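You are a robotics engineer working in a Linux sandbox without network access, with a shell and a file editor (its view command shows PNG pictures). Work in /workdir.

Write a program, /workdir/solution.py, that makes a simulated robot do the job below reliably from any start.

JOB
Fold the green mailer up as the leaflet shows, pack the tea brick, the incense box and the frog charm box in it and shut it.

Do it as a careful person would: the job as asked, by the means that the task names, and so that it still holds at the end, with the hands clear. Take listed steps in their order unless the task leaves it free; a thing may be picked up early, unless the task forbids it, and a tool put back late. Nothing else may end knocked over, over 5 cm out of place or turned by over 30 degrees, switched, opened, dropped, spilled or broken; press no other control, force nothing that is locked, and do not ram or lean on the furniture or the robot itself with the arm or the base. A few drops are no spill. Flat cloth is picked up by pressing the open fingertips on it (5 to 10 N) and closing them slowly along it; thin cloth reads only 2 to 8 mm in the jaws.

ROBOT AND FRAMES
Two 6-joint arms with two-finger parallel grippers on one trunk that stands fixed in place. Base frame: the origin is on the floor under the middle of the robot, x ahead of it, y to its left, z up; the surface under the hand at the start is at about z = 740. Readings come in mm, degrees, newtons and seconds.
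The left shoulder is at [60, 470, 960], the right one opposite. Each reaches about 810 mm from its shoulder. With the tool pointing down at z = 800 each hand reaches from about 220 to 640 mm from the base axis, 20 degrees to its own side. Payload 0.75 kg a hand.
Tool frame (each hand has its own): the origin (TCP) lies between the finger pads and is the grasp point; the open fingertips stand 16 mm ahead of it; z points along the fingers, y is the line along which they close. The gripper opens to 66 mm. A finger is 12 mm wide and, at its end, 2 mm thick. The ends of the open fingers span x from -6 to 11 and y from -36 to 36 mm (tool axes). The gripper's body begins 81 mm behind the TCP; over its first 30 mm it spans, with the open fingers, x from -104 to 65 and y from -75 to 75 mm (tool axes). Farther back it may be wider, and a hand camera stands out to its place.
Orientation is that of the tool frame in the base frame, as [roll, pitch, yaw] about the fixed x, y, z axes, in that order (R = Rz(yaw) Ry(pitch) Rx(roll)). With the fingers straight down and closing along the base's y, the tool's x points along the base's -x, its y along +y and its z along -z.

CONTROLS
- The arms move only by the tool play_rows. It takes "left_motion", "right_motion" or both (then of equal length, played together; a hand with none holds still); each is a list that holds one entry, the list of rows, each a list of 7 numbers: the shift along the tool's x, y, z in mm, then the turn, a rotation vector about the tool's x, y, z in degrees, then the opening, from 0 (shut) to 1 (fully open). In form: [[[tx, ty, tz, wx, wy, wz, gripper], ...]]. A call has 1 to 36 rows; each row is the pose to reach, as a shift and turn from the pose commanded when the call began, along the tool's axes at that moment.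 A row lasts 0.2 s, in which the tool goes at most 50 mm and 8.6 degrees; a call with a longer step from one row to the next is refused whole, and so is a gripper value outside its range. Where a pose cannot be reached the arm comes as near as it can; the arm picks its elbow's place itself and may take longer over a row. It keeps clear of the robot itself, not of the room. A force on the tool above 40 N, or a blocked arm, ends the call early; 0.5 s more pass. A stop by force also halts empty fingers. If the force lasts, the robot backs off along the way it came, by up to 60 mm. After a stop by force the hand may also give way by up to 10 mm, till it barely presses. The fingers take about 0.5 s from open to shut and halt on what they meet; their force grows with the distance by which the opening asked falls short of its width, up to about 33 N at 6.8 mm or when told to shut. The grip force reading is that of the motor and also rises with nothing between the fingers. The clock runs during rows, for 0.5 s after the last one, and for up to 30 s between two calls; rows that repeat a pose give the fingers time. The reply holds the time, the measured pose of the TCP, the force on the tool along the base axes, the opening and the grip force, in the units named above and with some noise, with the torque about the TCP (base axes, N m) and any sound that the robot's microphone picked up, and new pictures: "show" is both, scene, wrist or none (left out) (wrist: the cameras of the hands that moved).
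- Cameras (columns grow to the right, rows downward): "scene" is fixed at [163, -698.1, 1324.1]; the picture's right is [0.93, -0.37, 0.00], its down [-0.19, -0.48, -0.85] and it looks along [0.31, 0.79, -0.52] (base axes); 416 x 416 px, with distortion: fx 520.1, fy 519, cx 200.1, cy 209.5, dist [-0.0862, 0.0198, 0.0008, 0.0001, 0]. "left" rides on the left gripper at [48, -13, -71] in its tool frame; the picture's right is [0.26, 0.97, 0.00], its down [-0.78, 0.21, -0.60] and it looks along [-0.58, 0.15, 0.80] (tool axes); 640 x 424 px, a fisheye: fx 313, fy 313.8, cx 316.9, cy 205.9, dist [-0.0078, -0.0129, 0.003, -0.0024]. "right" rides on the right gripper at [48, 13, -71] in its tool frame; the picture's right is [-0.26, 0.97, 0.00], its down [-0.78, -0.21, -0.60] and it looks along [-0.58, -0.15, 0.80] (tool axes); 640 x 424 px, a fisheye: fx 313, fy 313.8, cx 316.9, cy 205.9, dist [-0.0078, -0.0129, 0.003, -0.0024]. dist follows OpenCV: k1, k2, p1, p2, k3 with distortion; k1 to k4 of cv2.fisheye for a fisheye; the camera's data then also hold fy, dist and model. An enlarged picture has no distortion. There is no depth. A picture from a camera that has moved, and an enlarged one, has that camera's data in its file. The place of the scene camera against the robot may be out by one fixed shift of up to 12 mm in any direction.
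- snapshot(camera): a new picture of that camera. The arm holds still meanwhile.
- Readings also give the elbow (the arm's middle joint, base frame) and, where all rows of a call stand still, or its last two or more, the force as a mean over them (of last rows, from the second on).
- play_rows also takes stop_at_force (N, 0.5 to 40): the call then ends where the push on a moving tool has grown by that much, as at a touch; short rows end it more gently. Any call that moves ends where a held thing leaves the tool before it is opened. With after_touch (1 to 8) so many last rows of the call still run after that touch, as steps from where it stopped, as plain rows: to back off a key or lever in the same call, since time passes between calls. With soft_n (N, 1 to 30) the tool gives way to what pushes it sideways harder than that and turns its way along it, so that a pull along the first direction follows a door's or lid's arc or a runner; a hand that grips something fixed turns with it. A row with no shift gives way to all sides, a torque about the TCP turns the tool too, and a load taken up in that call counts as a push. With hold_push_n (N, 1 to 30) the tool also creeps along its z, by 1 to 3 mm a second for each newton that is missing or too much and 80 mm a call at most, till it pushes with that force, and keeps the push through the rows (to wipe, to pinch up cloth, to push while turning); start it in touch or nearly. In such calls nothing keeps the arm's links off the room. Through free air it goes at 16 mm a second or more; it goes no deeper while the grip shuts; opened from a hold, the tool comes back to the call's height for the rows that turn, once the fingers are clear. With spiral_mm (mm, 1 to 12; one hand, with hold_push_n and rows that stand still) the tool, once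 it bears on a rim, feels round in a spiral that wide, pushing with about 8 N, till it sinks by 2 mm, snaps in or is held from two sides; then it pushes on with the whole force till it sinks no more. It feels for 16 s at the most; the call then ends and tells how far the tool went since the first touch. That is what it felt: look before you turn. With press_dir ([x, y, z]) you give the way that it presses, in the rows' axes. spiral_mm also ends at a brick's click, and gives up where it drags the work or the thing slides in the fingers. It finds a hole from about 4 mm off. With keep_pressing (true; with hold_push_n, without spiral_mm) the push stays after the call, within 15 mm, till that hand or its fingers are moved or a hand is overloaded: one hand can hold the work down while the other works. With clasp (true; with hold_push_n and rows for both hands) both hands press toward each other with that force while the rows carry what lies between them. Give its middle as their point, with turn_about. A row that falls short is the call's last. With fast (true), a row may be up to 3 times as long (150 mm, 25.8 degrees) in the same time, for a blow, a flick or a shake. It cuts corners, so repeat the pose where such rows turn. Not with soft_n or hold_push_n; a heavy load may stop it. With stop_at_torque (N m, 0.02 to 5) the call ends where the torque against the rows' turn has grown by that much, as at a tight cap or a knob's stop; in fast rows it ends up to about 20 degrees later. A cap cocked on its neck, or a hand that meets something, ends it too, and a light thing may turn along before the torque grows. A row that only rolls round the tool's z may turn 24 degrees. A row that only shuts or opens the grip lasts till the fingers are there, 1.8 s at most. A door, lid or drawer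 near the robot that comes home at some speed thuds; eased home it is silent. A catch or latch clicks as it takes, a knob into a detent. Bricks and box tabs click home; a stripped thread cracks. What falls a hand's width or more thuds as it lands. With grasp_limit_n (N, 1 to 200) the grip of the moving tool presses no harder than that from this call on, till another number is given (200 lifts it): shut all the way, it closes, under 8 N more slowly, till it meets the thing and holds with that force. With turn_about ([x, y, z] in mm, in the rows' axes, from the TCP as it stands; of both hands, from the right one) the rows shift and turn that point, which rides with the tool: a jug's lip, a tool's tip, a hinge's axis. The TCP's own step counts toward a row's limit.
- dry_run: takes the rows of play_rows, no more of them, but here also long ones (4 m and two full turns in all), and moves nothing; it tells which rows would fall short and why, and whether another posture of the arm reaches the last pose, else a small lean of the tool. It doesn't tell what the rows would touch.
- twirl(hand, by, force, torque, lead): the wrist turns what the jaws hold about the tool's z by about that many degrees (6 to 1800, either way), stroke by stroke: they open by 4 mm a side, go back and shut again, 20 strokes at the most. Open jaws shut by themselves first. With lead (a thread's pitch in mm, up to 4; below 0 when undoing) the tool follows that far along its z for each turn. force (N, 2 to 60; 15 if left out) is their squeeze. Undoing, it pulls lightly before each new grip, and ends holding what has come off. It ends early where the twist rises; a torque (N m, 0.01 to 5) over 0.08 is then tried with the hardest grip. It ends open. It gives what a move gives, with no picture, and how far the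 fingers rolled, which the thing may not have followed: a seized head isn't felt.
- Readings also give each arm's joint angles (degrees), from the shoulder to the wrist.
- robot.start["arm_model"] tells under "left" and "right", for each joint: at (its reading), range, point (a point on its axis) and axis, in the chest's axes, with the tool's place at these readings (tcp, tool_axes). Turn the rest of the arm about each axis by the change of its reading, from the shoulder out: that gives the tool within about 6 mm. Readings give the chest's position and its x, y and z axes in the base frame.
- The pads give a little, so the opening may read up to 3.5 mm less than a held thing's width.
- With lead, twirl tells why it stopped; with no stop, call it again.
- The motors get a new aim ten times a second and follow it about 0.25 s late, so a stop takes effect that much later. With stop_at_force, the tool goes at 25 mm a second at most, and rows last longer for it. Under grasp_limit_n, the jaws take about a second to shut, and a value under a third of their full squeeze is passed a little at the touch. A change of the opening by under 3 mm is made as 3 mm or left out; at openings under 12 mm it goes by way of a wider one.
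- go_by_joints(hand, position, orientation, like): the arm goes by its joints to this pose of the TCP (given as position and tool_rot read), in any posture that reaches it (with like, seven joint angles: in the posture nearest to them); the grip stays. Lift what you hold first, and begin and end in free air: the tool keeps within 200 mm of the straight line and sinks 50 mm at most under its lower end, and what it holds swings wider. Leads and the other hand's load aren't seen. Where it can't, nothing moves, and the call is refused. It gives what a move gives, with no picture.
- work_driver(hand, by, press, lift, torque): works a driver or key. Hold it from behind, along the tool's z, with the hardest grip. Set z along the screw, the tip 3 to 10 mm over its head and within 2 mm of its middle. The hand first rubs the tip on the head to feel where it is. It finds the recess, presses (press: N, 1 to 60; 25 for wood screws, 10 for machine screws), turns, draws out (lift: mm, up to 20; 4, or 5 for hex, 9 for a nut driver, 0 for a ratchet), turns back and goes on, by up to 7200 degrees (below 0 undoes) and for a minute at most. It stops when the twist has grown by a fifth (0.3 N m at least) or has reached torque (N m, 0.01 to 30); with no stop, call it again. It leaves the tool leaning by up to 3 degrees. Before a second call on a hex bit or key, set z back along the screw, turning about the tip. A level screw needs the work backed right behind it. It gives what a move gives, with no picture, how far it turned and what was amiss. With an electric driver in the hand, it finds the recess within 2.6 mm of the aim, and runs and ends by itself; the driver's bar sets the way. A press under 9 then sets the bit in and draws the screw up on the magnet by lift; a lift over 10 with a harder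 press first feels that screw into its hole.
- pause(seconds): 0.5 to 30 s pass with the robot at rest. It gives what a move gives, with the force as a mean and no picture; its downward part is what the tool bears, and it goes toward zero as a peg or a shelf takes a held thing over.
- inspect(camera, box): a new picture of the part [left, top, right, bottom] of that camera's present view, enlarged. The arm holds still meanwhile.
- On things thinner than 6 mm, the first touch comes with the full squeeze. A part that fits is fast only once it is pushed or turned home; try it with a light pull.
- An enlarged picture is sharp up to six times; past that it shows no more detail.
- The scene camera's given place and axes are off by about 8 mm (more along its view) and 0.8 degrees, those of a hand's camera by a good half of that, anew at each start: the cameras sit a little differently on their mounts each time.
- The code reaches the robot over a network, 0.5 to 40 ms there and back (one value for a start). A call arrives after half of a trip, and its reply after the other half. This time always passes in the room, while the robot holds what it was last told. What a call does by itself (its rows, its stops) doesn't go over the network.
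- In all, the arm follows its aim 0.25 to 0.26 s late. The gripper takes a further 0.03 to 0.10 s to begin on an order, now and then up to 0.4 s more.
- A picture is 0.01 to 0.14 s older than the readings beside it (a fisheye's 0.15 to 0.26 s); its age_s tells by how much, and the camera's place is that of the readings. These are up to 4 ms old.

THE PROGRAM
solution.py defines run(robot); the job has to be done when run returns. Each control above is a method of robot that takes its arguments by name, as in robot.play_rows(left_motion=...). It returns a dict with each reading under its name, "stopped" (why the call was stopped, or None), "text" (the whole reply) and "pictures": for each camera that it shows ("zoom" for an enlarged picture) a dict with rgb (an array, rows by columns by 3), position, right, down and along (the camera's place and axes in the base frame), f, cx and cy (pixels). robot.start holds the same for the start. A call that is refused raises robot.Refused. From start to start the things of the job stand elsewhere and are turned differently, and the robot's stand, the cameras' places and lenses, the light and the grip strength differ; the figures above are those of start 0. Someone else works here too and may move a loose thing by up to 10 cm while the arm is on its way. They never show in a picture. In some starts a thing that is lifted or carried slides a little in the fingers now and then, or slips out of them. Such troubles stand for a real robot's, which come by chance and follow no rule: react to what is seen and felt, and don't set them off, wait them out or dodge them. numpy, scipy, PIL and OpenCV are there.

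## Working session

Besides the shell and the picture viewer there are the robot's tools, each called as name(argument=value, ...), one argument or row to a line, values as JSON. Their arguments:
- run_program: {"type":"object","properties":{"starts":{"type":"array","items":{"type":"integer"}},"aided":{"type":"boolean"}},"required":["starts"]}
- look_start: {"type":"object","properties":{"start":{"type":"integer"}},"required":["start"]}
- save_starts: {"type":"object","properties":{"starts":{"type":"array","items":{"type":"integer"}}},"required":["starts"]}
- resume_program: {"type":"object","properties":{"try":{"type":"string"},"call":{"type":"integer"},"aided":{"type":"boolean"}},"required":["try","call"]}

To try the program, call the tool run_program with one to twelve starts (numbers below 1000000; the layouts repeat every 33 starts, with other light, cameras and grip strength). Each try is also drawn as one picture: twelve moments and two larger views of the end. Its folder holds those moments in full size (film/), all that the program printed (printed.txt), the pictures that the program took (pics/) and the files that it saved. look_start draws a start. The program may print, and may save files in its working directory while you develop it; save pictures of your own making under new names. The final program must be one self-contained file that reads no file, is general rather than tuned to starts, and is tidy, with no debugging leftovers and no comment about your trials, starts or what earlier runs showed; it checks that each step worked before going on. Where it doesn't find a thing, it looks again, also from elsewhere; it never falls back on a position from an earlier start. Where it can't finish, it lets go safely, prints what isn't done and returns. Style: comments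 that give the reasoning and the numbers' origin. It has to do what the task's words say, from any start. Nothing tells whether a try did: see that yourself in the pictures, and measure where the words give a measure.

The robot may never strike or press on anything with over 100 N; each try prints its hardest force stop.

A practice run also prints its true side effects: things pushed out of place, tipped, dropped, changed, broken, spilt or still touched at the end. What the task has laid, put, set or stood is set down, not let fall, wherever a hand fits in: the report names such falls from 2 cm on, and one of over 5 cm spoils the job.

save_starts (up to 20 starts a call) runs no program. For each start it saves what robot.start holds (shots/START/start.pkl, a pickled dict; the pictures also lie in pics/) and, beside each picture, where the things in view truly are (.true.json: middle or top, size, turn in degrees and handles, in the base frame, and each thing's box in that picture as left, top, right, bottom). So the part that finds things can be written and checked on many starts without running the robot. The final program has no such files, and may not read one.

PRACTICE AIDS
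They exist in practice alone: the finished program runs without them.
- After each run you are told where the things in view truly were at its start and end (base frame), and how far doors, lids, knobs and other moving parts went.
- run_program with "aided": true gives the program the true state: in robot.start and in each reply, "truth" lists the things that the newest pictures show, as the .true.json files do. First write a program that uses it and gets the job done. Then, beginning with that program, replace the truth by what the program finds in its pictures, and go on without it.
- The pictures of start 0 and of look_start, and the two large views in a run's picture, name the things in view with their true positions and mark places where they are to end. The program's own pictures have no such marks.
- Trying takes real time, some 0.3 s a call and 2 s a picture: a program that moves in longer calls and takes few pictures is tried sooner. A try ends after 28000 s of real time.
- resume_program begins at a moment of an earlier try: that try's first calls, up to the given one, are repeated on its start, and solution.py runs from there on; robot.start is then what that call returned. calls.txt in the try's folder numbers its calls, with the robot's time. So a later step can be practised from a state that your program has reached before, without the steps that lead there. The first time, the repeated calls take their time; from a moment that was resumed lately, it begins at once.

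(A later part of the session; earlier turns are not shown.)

```bash
cd /workdir/src; cat a_math.py b_arm.py c_card.py
```

```text
import itertools

import cv2
import numpy as np
from scipy.optimize import least_squares
from scipy.spatial.transform import Rotation

# Units are mm, degrees and newtons throughout.
X, Y, UP = np.eye(3)
NONE = np.zeros(3)
TABLE = 740.0


class Trouble(Exception):
    """A step did not work; the text says what is amiss."""


def vec(*numbers):
    return np.array(numbers, float)


def sin(angle):
    return np.sin(np.radians(angle))


def cos(angle):
    return np.cos(np.radians(angle))


def atan2(y, x):
    return np.degrees(np.arctan2(y, x))


def wrap(angle):
    return (angle + 180) % 360 - 180


def norm(v):
    return float(np.linalg.norm(v))


def turn(vector):
    return Rotation.from_rotvec(np.radians(vector)).as_matrix()


def turn_of(matrix):
    return np.degrees(Rotation.from_matrix(matrix).as_rotvec())


def ry(angle):
    c, s = cos(angle), sin(angle)
    return np.array([[c, 0, s], [0, 1, 0], [-s, 0, c]])


def rz(angle):
    c, s = cos(angle), sin(angle)
    return np.array([[c, -s, 0], [s, c, 0], [0, 0, 1]])


def upright(yaw, lean_x=0, lean_y=0):
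    """A tool that points down with its camera looking toward `yaw` (it closes across that way),
    then leant so that the wrist goes toward +x and +y by the given angles."""
    return turn([-lean_y, lean_x, 0]) @ rz(yaw) @ ry(180)


def steps(first, last, most):
    """Values after `first` up to `last`, at most `most` apart."""
    return np.linspace(first, last, int(np.ceil(abs(last - first) / most - 1e-9)) + 1)[1:]


# ---------------------------------------------------------------------------------------------------------------
# Arms and hands

# The hand in its tool frame, measured in the cameras' pictures. A finger tapers: for each z, its least and
# greatest x and its thickness. The blocks are the finger rail, the motor, the two cameras and the wrist.
TIP = vec(3.5, 0, 16)
FINGER = np.array([(-72, -23, 24, 31), (-62, -23, 24, 31), (-50, -31, 32, 27), (-41, -27, 28, 26), (-29, -22, 21, 23),
                   (-14, -14.5, 16, 16.5), (4, -6, 11, 8), (10, -2.5, 8, 4.5), (16, .5, 6.5, 1.5)])
BLOCKS = np.array([[(-30, -79, -98), (30, 79, -72)], [(-42, -36, -135), (35, 36, -72)],
                   [(35, -24, -92), (63, 24, -70)], [(-118, -23, -130), (-75, 23, -97)],
                   [(-85, -20, -136), (-40, 20, -110)], [(-30, -30, -230), (30, 30, -135)]], float)
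# The trunk's deck overhangs the near edge of the table: how far it juts out, and its lower and upper side.
DECK = (175, 815, 855)


def block_points(low, high, spacing=12):
    axes = [np.linspace(a, b, int((b - a) / spacing) + 2) for a, b in zip(low, high)]
    points = np.stack(np.meshgrid(*axes, indexing='ij'), -1).reshape(-1, 3)
    return points[((points == low) | (points == high)).any(1)]


BODY_POINTS = np.vstack([block_points(*block) for block in BLOCKS])
FINGER_POINTS = np.array([(x, y, z) for z, a, b, t in FINGER for x in np.linspace(a, b, 4) for y in (0, t / 2, t)])


def hand_points(tcp, axes, grip):
    finger = FINGER_POINTS + 33 * grip * Y
    return np.vstack([finger, finger * [1, -1, 1], BODY_POINTS]) @ axes.T + tcp


def hand_distance(tcp, axes, grip, points):
    """How near the given points come to a hand; 0 where one is inside it, and 50 at most."""
    local = (points - tcp) @ axes
    local = local[(np.abs(local + (28, 0, 107)) < (140, 130, 173)).all(1)]
    if not len(local):
        return 50.0
    outside = np.maximum(np.abs(local - BLOCKS.mean(1)[:, None]) - np.diff(BLOCKS, axis=1) / 2, 0)
    body = np.sqrt(np.einsum('bpk,bpk->bp', outside, outside).min())
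    x, y, z = local[:, 0], np.abs(local[:, 1]) - 33 * grip, local[:, 2]
    low, high, thick = (np.interp(z, FINGER[:, 0], FINGER[:, k]) for k in (1, 2, 3))
    gaps = np.c_[.9 * np.maximum(low - x, x - high), np.maximum(-y, .9 * (y - thick)), np.maximum(z - 16, -72 - z)]
    return min(body, np.linalg.norm(np.maximum(gaps, 0), axis=1).min(), 50.0)


def deck_distance(points):
    front, low, high = DECK
    above = np.maximum(points[:, 2] - high, low - points[:, 2])
    return np.hypot(np.maximum(points[:, 0] - front, 0), np.maximum(above, 0)).min()


class Arm:
    """One arm: its kinematics, its calibration and what it was last told."""

    REAL = [0, 1, 3, 4, 5, 6]  # the third of the seven joints listed is fixed

    def __init__(self, start, name):
        model = start['arm_model'][name]
        points = np.array(model['point'])[self.REAL]
        self.name, self.sign = name, 1 if name == 'left' else -1
        self.limits = np.array(model['range'])[self.REAL]
        self.shoulder = points[1] + np.round(start['chest position'])
        upper = points[2] - points[1]
        self.upper, self.fore = norm(upper), norm(points[4] - points[2])
        self.reach = norm(model['tcp'] - points[4])
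        self.kink = atan2(norm(upper[:2]), upper[2]) - model['at'][1]
        # What the readings are off by: six joint zeros, the arm's foot, the camera's place and its turn.
        self.errors = np.zeros(15)
        self.read(start)
        self.goal, self.sent = self.q.copy(), self.q.copy()
        self.grip, self.push = self.gap / 66, NONE

    def chain(self, q):
        """TCP, tool axes, and a point and the axis of each joint."""
        waist = rz(-self.sign * q[0])
        forearm = waist @ ry(q[1] + q[2])
        rolled = forearm @ rz(-self.sign * q[3])
        tool = rolled @ ry(q[4]) @ rz(-self.sign * q[5])
        elbow = self.shoulder + self.upper * waist @ vec(sin(q[1] + self.kink), 0, cos(q[1] + self.kink))
        wrist = elbow + self.fore * forearm[:, 2]
        points = np.array([self.shoulder, self.shoulder, elbow, wrist, wrist, wrist])
        axes = np.array([-self.sign * UP, waist[:, 1], waist[:, 1], -self.sign * forearm[:, 2], rolled[:, 1],
                         -self.sign * tool[:, 2]])
        return wrist + self.reach * tool[:, 2], tool, points, axes

    def jacobian(self, q):
        tcp, _, points, axes = self.chain(q)
        return np.vstack([np.radians(np.cross(axes, tcp - points).T), axes.T])

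    def read(self, reply):
        """Take the readings over. The pose is given more finely than the joints, so it refines them."""
        if self.name + '_position' not in reply:
            return
        q = np.array(reply[self.name + '_joint angles'])[self.REAL]
        tcp, tool = self.chain(q)[:2]
        seen = Rotation.from_euler('xyz', reply[self.name + '_tool_rot'], degrees=True).as_matrix()
        miss = np.r_[reply[self.name + '_position'] - tcp, turn_of(seen @ tool.T)]
        weight = vec(10, 10, 10, 20, 20, 20)
        system = np.vstack([self.jacobian(q) * weight[:, None], 30 * np.eye(6)])
        self.q = q + np.linalg.lstsq(system, np.r_[miss * weight, np.zeros(6)], rcond=None)[0]
        self.gap = reply[self.name + '_finger_gap']
        self.force = np.array(reply[self.name + '_wrist_force'])

    def pose(self, q, errors=None):
        """Where the TCP and its axes truly are when the joints read q."""
        errors = self.errors if errors is None else errors
        tcp, tool = self.chain(q + errors[:6])[:2]
        return tcp + errors[6:9], tool

    def postures(self, tcp, tool):
        """The joint readings that give this true pose: none, or the wrist bent either way."""
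        to_wrist = tcp - self.errors[6:9] - self.reach * tool[:, 2] - self.shoulder
        span, bearing = norm(to_wrist), atan2(to_wrist[1], to_wrist[0])
        if span > self.upper + self.fore - 2 or span < 100:
            return []
        slope = atan2(norm(to_wrist[:2]), to_wrist[2])
        upper = slope - np.degrees(np.arccos((self.upper ** 2 + span ** 2 - self.fore ** 2) / (2 * self.upper * span)))
        fore = slope + np.degrees(np.arccos((self.fore ** 2 + span ** 2 - self.upper ** 2) / (2 * self.fore * span)))
        rest = (rz(bearing) @ ry(fore)).T @ tool
        roll, bend = atan2(rest[1, 2], rest[0, 2]), atan2(norm(rest[:2, 2]), rest[2, 2])
        spin = atan2(rest[2, 1], -rest[2, 0])
        found = [vec(-self.sign * bearing, upper - self.kink, fore - upper + self.kink, -self.sign * wrap(roll + half),
                     way * bend, -self.sign * wrap(spin + half)) - self.errors[:6] for half, way in ((0, 1), (180, -1))]
        return [q for q in found if self.margin(q) > 1]

    def margin(self, q):
        return min((q - self.limits[:, 0]).min(), (self.limits[:, 1] - q).min())

    def ease(self, q):
        """Degrees to spare before a joint's stop, or the stretched elbow or wrist, where control gets poor."""
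        return min(self.margin(q) + 15, abs(q[4]), q[2] - self.kink)

    def command(self, q, heading):
        """The joints to ask for so that the soft arm is at q and exerts self.push, its joints going the ways `heading`.

        Sag, friction band and stiffness (N m per degree) are fitted to the gap between commands and readings.
        """
        tcp, _, points, axes = self.chain(q)
        at_wrist, at_tcp = (-(np.cross(p - points, UP) * axes).sum(1) for p in (points[4], tcp))
        sag = vec(0, -1.22 * at_wrist[1] / 400, -.33 * at_wrist[2] / 250, -.0023 * at_tcp[3], -.001 * at_tcp[4], 0)
        band = vec(.18, 1.05 * at_wrist[1] / 400, .4 * at_wrist[2] / 250, .15, .25, .15)
        torque = np.cross(axes, tcp - points) @ self.push / 1000
        # Under load the friction is less sure, so a lead that would take from the push is left out.
        heading = np.where(heading * torque < -.3, 0, heading)
        return q + sag + band * heading + torque / vec(2.6, 3.8, 6.2, 1.1, 2.2, .5)

    def camera(self, picture, q, errors=None):
        """A picture of the hand's camera, with the camera put where it truly was."""
        errors = self.errors if errors is None else errors
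        (read_at, read_axes), (at, axes) = self.chain(q)[:2], self.pose(q, errors)
        change = axes @ turn(errors[12:]) @ read_axes.T
        place = at + axes @ (read_axes.T @ (picture['position'] - read_at) + errors[9:12])
        return dict(picture, position=place, **{k: change @ picture[k] for k in ('right', 'down', 'along')})


# ---------------------------------------------------------------------------------------------------------------
# The mailer
#
# Its frame has the origin on the table under the middle of the base, x toward the lid and y to the left. The
# die-cut was measured in enlarged pictures of the flat blank. The card is 3 mm thick and hinges about its middle.

CARD = 3.0
WALL, LID, TUCK, TUCK_END = 50.5, 117.6, 215.0, 277.7  # creases and end along x
EAR, WING, SIDE, TOP, INNER, INNER_END = 84.9, 77.1, 88.3, 155.2, 162.1, 228.1  # and along y


def both(half):
    return half + [(x, -y) for x, y in half[::-1]]


def mirrored(outline, x=1, y=1):
    return [(a * x, b * y) for a, b in outline][::x * y]


def die_cut():
    """For each panel: the one it hangs on, the way from that to it, its crease's distance that way, its outline."""
    ear = [(116, EAR), (114.6, 106.7), (99.8, 132.1), (58, 132.1), (54.1, 128.2), (53.8, EAR)]
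    wing = [(210.2, WING), (189.2, 135.8), (162, 135.8), (138.9, 115.7), (126.6, 99.5), (121.3, 85.1), (120.3, WING)]
    panels = {
        'base': (None, X, 0, both([(WALL, SIDE), (-WALL, SIDE)])),
        'front': ('base', -X, WALL, both([(-WALL, 86), (-117.8, 86), (-117.8, 10.8), (-110, 7.7), (-107, 2)])),
        'back': ('base', X, WALL, both([(LID, 86), (WALL, 86)])),
        'lid': ('back', X, LID, both([(TUCK, 78.1), (LID, 78.1)])),
        'tuck': ('lid', X, TUCK, both([(TUCK_END, 51.1), (274.6, 61.4), (266.3, 69.6), (255.8, 72.8), (TUCK, 72.8)]))}
    for s in (1, -1):
        panels['front ear', s] = ('front', s * Y, EAR, mirrored(ear, -1, s))
        panels['back ear', s] = ('back', s * Y, EAR, mirrored(ear, 1, s))
        panels['wing', s] = ('lid', s * Y, WING, mirrored(wing, 1, s))
        panels['side', s] = ('base', s * Y, SIDE, mirrored([(52, SIDE), (52, TOP), (-52, TOP), (-52, SIDE)], 1, s))
        panels['top', s] = (('side', s), s * Y, TOP, mirrored([(48, TOP), (48, INNER), (-48, INNER), (-48, TOP)], 1, s))
        panels['inner', s] = (('top', s), s * Y, INNER, mirrored(
            [(48, INNER), (45, INNER_END), (9, INNER_END), (8, 231.2), (-8, 231.2), (-9, INNER_END), (-45, INNER_END),
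             (-48, INNER)], 1, s))
    return {name: (parent, way, crease, np.c_[outline, np.full(len(outline), CARD / 2)])
            for name, (parent, way, crease, outline) in panels.items()}


def fill(outline, spacing=7):
    """Points over a flat panel and along its edges."""
    low, high = outline.min(0), outline.max(0)
    contour = outline[:, :2].astype(np.float32)
    inside = [(x, y, CARD / 2) for x in np.arange(low[0], high[0], spacing) for y in np.arange(low[1], high[1], spacing)
              if cv2.pointPolygonTest(contour, (x, y), False) > 0]
    edges = [np.linspace(a, b, int(norm(b - a) / spacing) + 2) for a, b in zip(outline, np.roll(outline, -1, 0))]
    return np.vstack([np.reshape(inside, (-1, 3))] + edges)


PANELS = die_cut()
PANEL_POINTS = {name: fill(panel[3]) for name, panel in PANELS.items()}


def folded(folds, axes=np.eye(3), shift=NONE):
    """For each panel the turn and shift that take it from the flat blank to its place."""
    placed = {None: (axes, shift)}
    for name, (parent, way, crease, _) in PANELS.items():
        axes, shift = placed[parent]
        hinge, fold = way * crease + UP * CARD / 2, turn(np.cross(way, UP) * folds.get(name, 0))
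        placed[name] = axes @ fold, shift + axes @ (hinge - fold @ hinge)
    return placed


def set_after(angle):
    """Where a crease comes to rest after being bent this far: it keeps a good half, beyond the first 10 degrees."""
    return .57 * max(angle - 10, 0)


class Flap:
    """Creases that are bent together, and the point of a panel's cut edge by which they are worked."""

    def __init__(self, creases, panel, edge, gives=()):
        self.creases, self.panel, self.edge, self.gives = creases, panel, edge, dict(gives)
        self.way = PANELS[panel][1]

    def along(self, angle):
        """The way from the crease to the edge, when the flap is bent by `angle`."""
        return self.way * cos(angle) + UP * sin(angle)

    def tool(self, stance, lean):
        """A hand that leans the flap's way. The stance tells how far it looks, and leans, to the left of that."""
        look, aside = stance
        return turn(np.cross(UP, self.way) * lean) @ rz(atan2(self.way[1], self.way[0])) @ upright(look, 0, aside)


class Mailer:
    """Where the mailer lies and how far each crease is folded."""

    def __init__(self, x, y, yaw, folds=()):
        self.x, self.y, self.yaw = x, y, yaw
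        self.folds = {**dict.fromkeys(PANELS, 0.0), **dict(folds)}

    @property
    def origin(self):
        return vec(self.x, self.y, TABLE)

    def changed(self, changes):
        """A copy with other values for 'x', 'y', 'yaw' or folds."""
        place = [changes.get(k, getattr(self, k)) for k in ('x', 'y', 'yaw')]
        return Mailer(*place, {name: changes.get(name, fold) for name, fold in self.folds.items()})

    def value(self, key):
        return self.folds[key] if key in self.folds else getattr(self, key)

    def placements(self):
        return folded(self.folds, rz(self.yaw), self.origin)

    def cloud(self, without=()):
        placed = self.placements()
        return np.vstack([points @ placed[name][0].T + placed[name][1] for name, points in PANEL_POINTS.items()
                          if name not in without])
```

```bash
cd /workdir/src; cat d_see.py e_move.py f_job.py
```

```text
# ---------------------------------------------------------------------------------------------------------------
# Seeing the mailer

def project(picture, points):
    """Pixels of points given in the base frame."""
    offset = np.atleast_2d(points) - picture['position']
    x, y, z = (offset @ picture[k] for k in ('right', 'down', 'along'))
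    k = picture.get('dist')
    if picture.get('model') == 'fisheye':
        radius = np.hypot(x, y) + 1e-9
        angle = np.arctan2(radius, z)
        inner = np.minimum(angle, 1.3) ** 2  # the lens's polynomial means nothing outside the picture
        scale = angle * (1 + inner * (k[0] + inner * (k[1] + inner * (k[2] + inner * k[3])))) / radius
        u, v = x * scale, y * scale
    else:
        u, v = x / np.maximum(z, 1), y / np.maximum(z, 1)
        if k is not None:
            square = np.minimum(u * u + v * v, 1)
            scale = 1 + square * (k[0] + square * k[1])
            u, v = u * scale, v * scale
    return np.c_[picture['f'] * u + picture['cx'], picture.get('fy', picture['f']) * v + picture['cy']]


def developed(picture):
    """The picture with two more layers: how green and how bright each pixel is."""
    rgb = cv2.GaussianBlur(picture['rgb'].astype(np.float32), (0, 0), .7) + 6
    return dict(picture, green=2 * rgb[..., 1] / (rgb[..., 0] + rgb[..., 2]) - 1, bright=rgb.mean(2))


def sample(layer, pixels, outside=-1.):
    pixels = pixels.astype(np.float32)
    rows = pixels.reshape(-1, 1, 2) if pixels.ndim == 2 else pixels
    found = cv2.remap(layer, rows[..., 0], rows[..., 1], cv2.INTER_LINEAR, borderValue=outside)
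    return found.reshape(pixels.shape[:-1])


def shifted(picture, change):
    spin = turn(change[3:])
    return dict(picture, position=picture['position'] + change[:3],
                **{k: spin @ picture[k] for k in ('right', 'down', 'along')})


def search_blank(pictures, cell=4):
    """The flat blank's rough place: the best match of its shape with the green seen on the table."""
    x, y = np.meshgrid(np.arange(-200, 960, cell), np.arange(-640, 640, cell), indexing='ij')
    ground = np.stack([x, y, np.full(x.shape, TABLE + CARD)], -1).reshape(-1, 3)
    votes = np.zeros(x.shape, np.float32)
    for picture in pictures:
        pixels = project(picture, ground).reshape(*x.shape, 2)
        green, bright = sample(picture['green'], pixels), sample(picture['bright'], pixels)
        votes += np.where(green > .25, 1, np.where(bright > 90, -1, 0))  # the dark arms tell nothing
    votes = np.clip(votes / 2, -1, 1)
    half, best = 320 // cell, (-1e9,)
    for yaw in range(-180, 180, 3):
        shape = np.zeros((2 * half + 1,) * 2, np.float32)
        for panel in PANELS.values():
            cv2.fillPoly(shape, [np.int32((panel[3] @ rz(yaw).T)[:, 1::-1] / cell + half + .5)], 1)
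        shape = 2 * shape - cv2.dilate(shape, np.ones((13, 13)))
        _, score, _, (column, row) = cv2.minMaxLoc(cv2.matchTemplate(votes, shape, cv2.TM_CCORR) / np.abs(shape).sum())
        best = max(best, (score, x[row + half, 0], y[0, column + half], yaw))
    return Mailer(*map(float, best[1:])), best[0]


def edge_samples(outline, spacing=3):
    """Points along a panel's edges, and the edges' directions."""
    found = []
    for a, b in zip(outline, np.roll(outline, -1, 0)):
        length = norm(b - a)
        if length > 6:
            along = (b - a) / length
            found += [(a + s * along, along) for s in np.linspace(2, length - 2, int(length / spacing))]
    return np.array(found)


PANEL_EDGES = {name: edge_samples(panel[3]) for name, panel in PANELS.items()}


def skyline(picture, mailer):
    """Where the model's green meets the background: panels, points on the flat blank, pixels, outward normals."""
    mask = np.zeros(picture['green'].shape, np.float32)
    names, flat, pixels, normals = [], [], [], []
    placed = mailer.placements()
    for name in PANELS:
        axes, shift = placed[name]
        face = UP * CARD / 2 * np.sign((picture['position'] - shift) @ axes[:, 2] - CARD / 2)
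        points, along = PANEL_EDGES[name][:, 0] + face, PANEL_EDGES[name][:, 1]
        at, ahead, outside = (project(picture, (points + step) @ axes.T + shift)
                              for step in (0, along, np.cross(along, UP)))
        cv2.fillPoly(mask, [np.int32(at * 8)], 1, shift=3)
        normal = (ahead - at)[:, ::-1] * [1, -1]
        normal *= (np.sign(((outside - at) * normal).sum(1)) / (np.linalg.norm(normal, axis=1) + 1e-9))[:, None]
        names += [list(PANELS).index(name)] * len(at)
        flat.append(points), pixels.append(at), normals.append(normal)
    flat, pixels, normals = map(np.vstack, (flat, pixels, normals))
    across = sample(mask, pixels[:, None] + normals[:, None] * vec(-4, 2.5, 5, 8)[:, None])
    keep = (across[:, 0] > .5) & (np.abs(across[:, 1:]).max(1) < .1)
    return np.array(names)[keep], flat[keep], pixels[keep], normals[keep]


def match_skyline(picture, mailer, span):
    """Pairs points of the model's skyline with the nearest step from green to table within `span` pixels."""
    names, flat, pixels, normals = skyline(picture, mailer)
    is_green = picture['green'] > .25
    if not len(names) or is_green.sum() < 200:
        return names[:0], flat[:0], pixels[:0], normals[:0]
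    level, light = np.median(picture['green'][is_green]), np.median(picture['bright'][is_green])
    walk = np.arange(-span - 3, span + 3.1, .5)
    line = pixels[:, None] + normals[:, None] * walk[:, None]
    green, bright = sample(picture['green'], line) / level, sample(picture['bright'], line) / light
    # Half the card's greenness marks the edge; 3 pixels on it must be neither green nor the dark of a hand.
    step = ((green[:, 6:-7] > .5) & (green[:, 7:-6] <= .5) & (green[:, :-13] > .7) & (green[:, 13:] < .3)
            & (bright[:, 13:] > .8))
    nearest = np.where(step, np.abs(walk[6:-7]), 1e9).argmin(1)
    rows = np.arange(len(names))
    before, after = green[rows, nearest + 6], green[rows, nearest + 7]
    found = pixels + normals * (walk[nearest + 6] + .5 * (before - .5) / np.maximum(before - after, 1e-6))[:, None]
    keep = step.any(1)
    return names[keep], flat[keep], found[keep], normals[keep]


def edge_misses(picture, mailer, matches):
    names, flat, found, normals = matches
    placed = mailer.placements()
    axes, shift = (np.array([placed[name][k] for name in PANELS])[names] for k in (0, 1))
    return ((project(picture, np.einsum('nij,nj->ni', axes, flat) + shift) - found) * normals).sum(1)


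def robust_fit(misses, first, span):
    return least_squares(misses, first, loss='soft_l1' if span > 8 else 'cauchy', f_scale=max(.7, span / 6))


def fit_camera(picture, mailer, spans):
    """The picture with its camera moved so that the model lies on the blank, or None if it won't."""
    change = np.zeros(6)
    for span in spans:
        matches = match_skyline(shifted(picture, change), mailer, span)
        if len(matches[0]) < 80:
            return None
        fit = robust_fit(lambda c: np.r_[edge_misses(shifted(picture, c), mailer, matches), c[:3] / 30, c[3:] / 8],
                         change, span)
        change = fit.x
    return shifted(picture, change) if np.median(np.abs(fit.fun)) < .4 else None


def fit_arms(views, mailer):
    """Finds the arms' errors and the blank's place from views (arm, joints, picture); returns the place and how
    many views of the worse arm agree with it."""
    arms = list({arm.name: arm for arm, _, _ in views}.values())
    # How large each error may be: the wrist sags most, and the foot is tied loosely since only the gap between
    # the two arms matters.
    spread = np.tile([.5, .5, .5, 1.5, 3, .5, 8, 3, 2, 3, 3, 3, .5, .5, .5], len(arms))
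    for spans in ((40, 25, 15, 8, 5, 3), (20, 10, 5, 3, 3)):
        fitted = [(arm, q, picture, fit_camera(arm.camera(picture, q), mailer, spans)) for arm, q, picture in views]
        fitted = [view for view in fitted if view[3]]

        def misses(values):
            errors = dict(zip(arms, values[3:].reshape(-1, 15)))
            spin, origin = rz(values[2] - mailer.yaw), vec(*values[:2], TABLE)
            found = []
            for arm, q, picture, seen in fitted:
                camera = arm.camera(picture, q, errors[arm])
                found += [camera['position'] - origin - spin @ (seen['position'] - mailer.origin),
                          120 * sum(np.cross(spin @ seen[k], camera[k]) for k in ('right', 'down', 'along'))]
            return np.r_[np.ravel(found), values[3:] / spread]

        first = np.r_[mailer.x, mailer.y, mailer.yaw, np.ravel([arm.errors for arm in arms])]
        fit = least_squares(misses, first, loss='soft_l1')
        for arm, errors in zip(arms, fit.x[3:].reshape(-1, 15)):
            arm.errors = errors
        mailer = Mailer(*fit.x[:3])
    agree = np.abs(fit.fun[:6 * len(fitted)]).reshape(-1, 6).max(1) < 4
    return mailer, min(sum(ok and view[0] is arm for ok, view in zip(agree, fitted)) for arm in arms)


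# ---------------------------------------------------------------------------------------------------------------
# Moving the hands

class Pose:
    """A hand's pose in the mailer's frame: the point midway between the fingertips, the tool's axes, the opening
    (0 to 1) and the force that the hand is to exert."""

    def __init__(self, at, axes, grip=0., push=NONE):
        self.at, self.axes, self.grip, self.push = np.array(at, float), axes, grip, np.array(push, float)

    def moved(self, step=NONE, **changes):
        return Pose(**{**vars(self), 'at': self.at + step, **changes})

    def turned(self, point, vector):
        spin = turn(vector)
        return Pose(point + spin @ (self.at - point), spin @ self.axes, self.grip, self.push)


def finger_at(point, axes, toward, grip=1., push=NONE):
    """The pose that puts the end of one finger's pad at `point`: the finger that the other lies `toward` from."""
    return Pose(point + axes[:, 1] * np.sign(axes[:, 1] @ toward) * 33 * grip, axes, grip, push)


class Hands:
    """Moves the two hands. Poses are written for the left hand and side; face(-1) mirrors them for the right."""

    PARK = vec(5, -25, 125, 0, 75, 0)  # joints: folded up high over the arm's own side

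    def __init__(self, robot):
        self.robot = robot
        self.arms = {1: Arm(robot.start, 'left'), -1: Arm(robot.start, 'right')}
        self.mailer, self.things = None, {}
        self.face(1)

    def face(self, side):
        self.side, self.mirror = side, np.diag([1., side, 1.])
        self.own, self.other = self.arms[side], self.arms[-side]

    def call(self, control, **arguments):
        reply = getattr(self.robot, control)(**arguments)
        for arm in self.arms.values():
            arm.read(reply)
        return reply

    def photo(self, arm):
        picture = developed(self.call('snapshot', camera=arm.name)['pictures'][arm.name])
        return arm, arm.q.copy(), picture

    @property
    def frame(self):
        return rz(self.mailer.yaw) @ self.mirror

    def to_base(self, pose):
        axes = self.frame @ pose.axes @ self.mirror
        return self.mailer.origin + self.frame @ pose.at - axes @ TIP, axes

    def pose_of(self, arm, q):
        tcp, axes = arm.pose(q)
        return Pose(self.frame.T @ (tcp + axes @ TIP - self.mailer.origin), self.frame.T @ axes @ self.mirror,
                    arm.grip, self.frame.T @ arm.push)

    def where(self, arm):
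        return self.pose_of(arm, arm.q)

    def aim(self, arm):
        return self.pose_of(arm, arm.goal)

    def anchor(self, arm):
        """Rows count from the pose last commanded; a move by joints to where the arm stands makes that known."""
        q = arm.q.copy()
        tcp, axes = arm.chain(q)[:2]
        self.call('go_by_joints', hand=arm.name, position=tcp.tolist(), like=np.insert(q, 2, 0).tolist(),
                  orientation=Rotation.from_matrix(axes).as_euler('xyz', degrees=True).tolist())
        arm.sent, arm.goal, arm.push = q, arm.q.copy(), NONE

    def track(self, arm, poses, speed=15, spin=5, q=None):
        """Rows (joints, opening, force) along straight lines through the poses, from the arm's goal or from q."""
        last, q = (self.aim(arm), arm.goal) if q is None else (poses[0], q)
        rows = []
        for pose in poses:
            change = turn_of(last.axes.T @ pose.axes)
            for k in steps(0, 1, 1 / max(1, norm(pose.at - last.at) / speed, norm(change) / spin)):
                between = Pose(last.at + k * (pose.at - last.at), last.axes @ turn(k * change))
                nearby = [p for p in arm.postures(*self.to_base(between)) if np.abs(p - q).max() < 45]
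                if not nearby:
                    raise Trouble(f'the {arm.name} hand cannot reach {between.at.round()}')
                q = nearby[0]
                rows.append((q, last.grip + k * (pose.grip - last.grip),
                             self.frame @ (last.push + k * (pose.push - last.push))))
            last = pose
        return rows

    def play(self, tracks, **options):
        """Plays rows for one or both arms ({arm: rows}), after checking that the hands miss each other."""
        count = max(map(len, tracks.values())) + 3  # the last rows let the arms settle
        tracks = {arm: rows + rows[-1:] * (count - len(rows)) for arm, rows in tracks.items()}
        for k in range(count - 3):
            states = [tracks[arm][k] if arm in tracks else (arm.goal, arm.grip) for arm in self.arms.values()]
            left, right = [(*arm.pose(state[0]), state[1]) for arm, state in zip(self.arms.values(), states)]
            if hand_distance(*left, hand_points(*right)) < 3:
                raise Trouble('the hands would meet')
        commands = {}
        for arm, rows in tracks.items():
            commands[arm], since, heading, still = [(arm.sent, arm.grip)], arm.goal.copy(), np.zeros(6), 0
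            for q, grip, arm.push in rows:
                # Friction opposes the way that each joint goes. At rest it fades, and a lead kept up against it
                # would turn into some 10 N on whatever the hand touches.
                still = still + 1 if np.allclose(q, arm.goal, atol=1e-3) else 0
                went = np.abs(q - since) > .05
                heading[went], since[went], arm.goal = np.sign(q - since)[went], q[went], q
                heading *= still < 2
                commands[arm].append((arm.command(q, heading), grip))
        # A row may go 50 mm and 8.6 degrees; longer ones are split, for both arms alike.
        rows = {arm: [] for arm in tracks}
        for k in range(count):
            ends = [(*arm.chain(c[k][0])[:2], *arm.chain(c[k + 1][0])[:2]) for arm, c in commands.items()]
            parts = max(1, *(max(norm(b - a) / 45, norm(turn_of(m.T @ n)) / 8) for a, m, b, n in ends))
            for arm, c in commands.items():
                rows[arm] += [(c[k][0] + s * (c[k + 1][0] - c[k][0]), c[k + 1][1]) for s in steps(0, 1, 1 / parts)]
        for first in range(0, len(rows[arm]), 36):
            motions = {}
            for arm in rows:
                start, axes = arm.chain(arm.sent)[:2]
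                motion = []
                for arm.sent, arm.grip in rows[arm][first:first + 36]:
                    tcp, tool = arm.chain(arm.sent)[:2]
                    motion.append(np.r_[axes.T @ (tcp - start), turn_of(axes.T @ tool), np.clip(arm.grip, 0, 1)].tolist())
                motions[arm.name + '_motion'] = [motion]
            reply = self.call('play_rows', **motions, **options)
            if reply['stopped'] or 'short' in reply['text']:
                for arm in self.arms.values():
                    self.anchor(arm)
                raise Trouble(f'a move was cut short: {reply["stopped"] or "out of reach"}')

    def go(self, arm, *poses, speed=15, spin=5, **options):
        self.play({arm: self.track(arm, poses, speed, spin)}, **options)

    def go_both(self, own, other, speed=15, spin=5):
        self.play({arm: self.track(arm, poses, speed, spin) for arm, poses in ((self.own, own), (self.other, other))})

    def obstacles(self, arm, without=()):
        """Points on all that the arm has to miss: the mailer, the other things and the other arm."""
        other = self.arms[-arm.sign]
        elbow, wrist = other.chain(other.goal)[2][2:4]
        clouds = [hand_points(*other.pose(other.goal), other.grip), *self.things.values()]
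        clouds += [np.linspace(elbow, wrist, 15) + 30 * way for way in (X, -X, UP, -UP)]
        return np.vstack(clouds + ([self.mailer.cloud(without)] if self.mailer else []))

    def room(self, arm, q, grip, cloud):
        """The hand's distance from the nearest obstacle, the deck and the table."""
        tcp, axes = arm.pose(q)
        points = hand_points(tcp, axes, grip)
        return min(hand_distance(tcp, axes, grip, cloud), deck_distance(points) - 8, points[:, 2].min() - TABLE)

    def swing(self, arm, q, grip):
        """Goes to the joints q through free air: directly, else by way of higher or parked postures."""
        cloud, wide = self.obstacles(arm), max(grip, arm.grip)
        need = min(25, *(.7 * self.room(arm, end, wide, cloud) for end in (arm.goal, q)))

        def raised(end, step):
            tcp, axes = arm.pose(end)
            return [p for p in arm.postures(tcp + step, axes) if p[4] * end[4] > 0]

        def leg(a, b):
            pace = np.abs((b - a) * [2.2, 2.2, 1.6, .9, 1, .8]).max()
            return [a + k * (b - a) for k in steps(0, 1, 6 / max(pace, 6))]

        ways = [vec(0, arm.sign * out, up) for up, out in ((50, 0), (100, 30), (60, 100), (170, 80))]
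        starts, ends = ([[]] + [raised(end, way) for way in ways] for end in (arm.goal, q))
        routes = sorted(itertools.product(range(5), repeat=2), key=sum)
        for middle, (first, last) in itertools.product(([], [self.PARK]), routes):
            stops = [arm.goal, *starts[first], *middle, *ends[last], q]
            route = [p for a, b in zip(stops, stops[1:]) for p in leg(a, b)]
            if all(self.room(arm, p, arm.grip + (grip - arm.grip) * k / len(route), cloud) >= need
                   for k, p in enumerate(route)):
                opening = np.linspace(arm.grip, grip, len(route) + 1)[1:]
                return self.play({arm: [(p, g, NONE) for p, g in zip(route, opening)]})
        raise Trouble(f'no free way for the {arm.name} hand')

    def rehearse(self, arm, poses):
        """The best posture for a stroke: degrees to spare along it, and its rows."""
        best = (0, None)
        for q in arm.postures(*self.to_base(poses[0])):
            try:
                rows = self.track(arm, poses, 25, 10, q)
            except Trouble:
                continue
            best = max(best, (min(arm.ease(row[0]) for row in rows), rows), key=lambda option: option[0])
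        return best

    def approach(self, arm, poses):
        """Goes to the first of the poses, in the posture that suits the whole stroke."""
        ease, rows = self.rehearse(arm, poses)
        if ease < 8:
            raise Trouble(f'the {arm.name} hand cannot make its stroke')
        self.swing(arm, rows[0][0], poses[0].grip)

    def park(self, arm):
        self.swing(arm, self.PARK, arm.grip)

    def sweep(self, arm, poses):
        """Points on all that the hand passes through in a stroke."""
        rows = self.rehearse(arm, poses)[1]
        if not rows:
            raise Trouble(f'the {arm.name} hand cannot make its stroke')
        points = np.vstack([hand_points(*arm.pose(q), grip) for q, grip, _ in rows])
        return points[np.unique(np.floor(points / 11), axis=0, return_index=True)[1]]

    def free_poses(self, arm, point, avoid):
        """Poses of the shut hand on a point of the card that keep clear of `avoid`: roomy, easy, upright ones first."""
        options = []
        for yaw, lean, way in itertools.product(range(0, 360, 30), (0, 12, 24, 34, 42), range(0, 360, 30)):
            pose = Pose(point, upright(yaw, lean * cos(way), lean * sin(way)))
            ease = max((arm.ease(q) for q in arm.postures(*self.to_base(pose))), default=0) if lean or not way else 0
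            if ease > 20:
                options.append((.3 * min(ease, 45) - .15 * lean, pose))
        options.sort(key=lambda option: -option[0])
        for need in (35, 22, 10):
            for _, pose in options:
                tcp, axes = self.to_base(pose)
                body = BODY_POINTS @ axes.T + tcp
                if deck_distance(body) > 22 and body[:, 2].min() > TABLE + 12 and hand_distance(tcp, axes, 0, avoid) > need:
                    yield pose


# ---------------------------------------------------------------------------------------------------------------
# The job

class Job(Hands):
    # Joints from which a hand sees the blank. They differ as much as they can, so that the views tell the
    # errors of the arm's joints apart from those of the camera's mount.
    SURVEY = [(45, 5, 100, 0, 65, -20), (69, 39, 59, -36, 85, -112), (39, 54, 42, 9, 90, -144), (26, 30, 98, 51, 77, -43),
              (28, 1, 142, 70, 54, -42), (38, 21, 128, 149, 30, 75), (74, 45, 58, -13, 85, 76), (60, 5, 95, 0, 75, 40)]

    def survey(self):
        """Looks at the flat blank from many postures, which places it and calibrates both arms against it."""
        for arm in self.arms.values():
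            self.anchor(arm)
        self.park(self.arms[-1])
        for _ in range(3):
            views = []
            for arm in self.arms.values():
                for q in self.SURVEY:
                    self.swing(arm, vec(*q), 1)
                    views.append(self.photo(arm))
                self.park(arm)
            mailer, _ = search_blank([arm.camera(picture, q) for arm, q, picture in views])
            mailer, agreeing = fit_arms(views, mailer)
            if agreeing >= 6:
                self.mailer = mailer
                return views
        raise Trouble('the flat mailer was not found')
```

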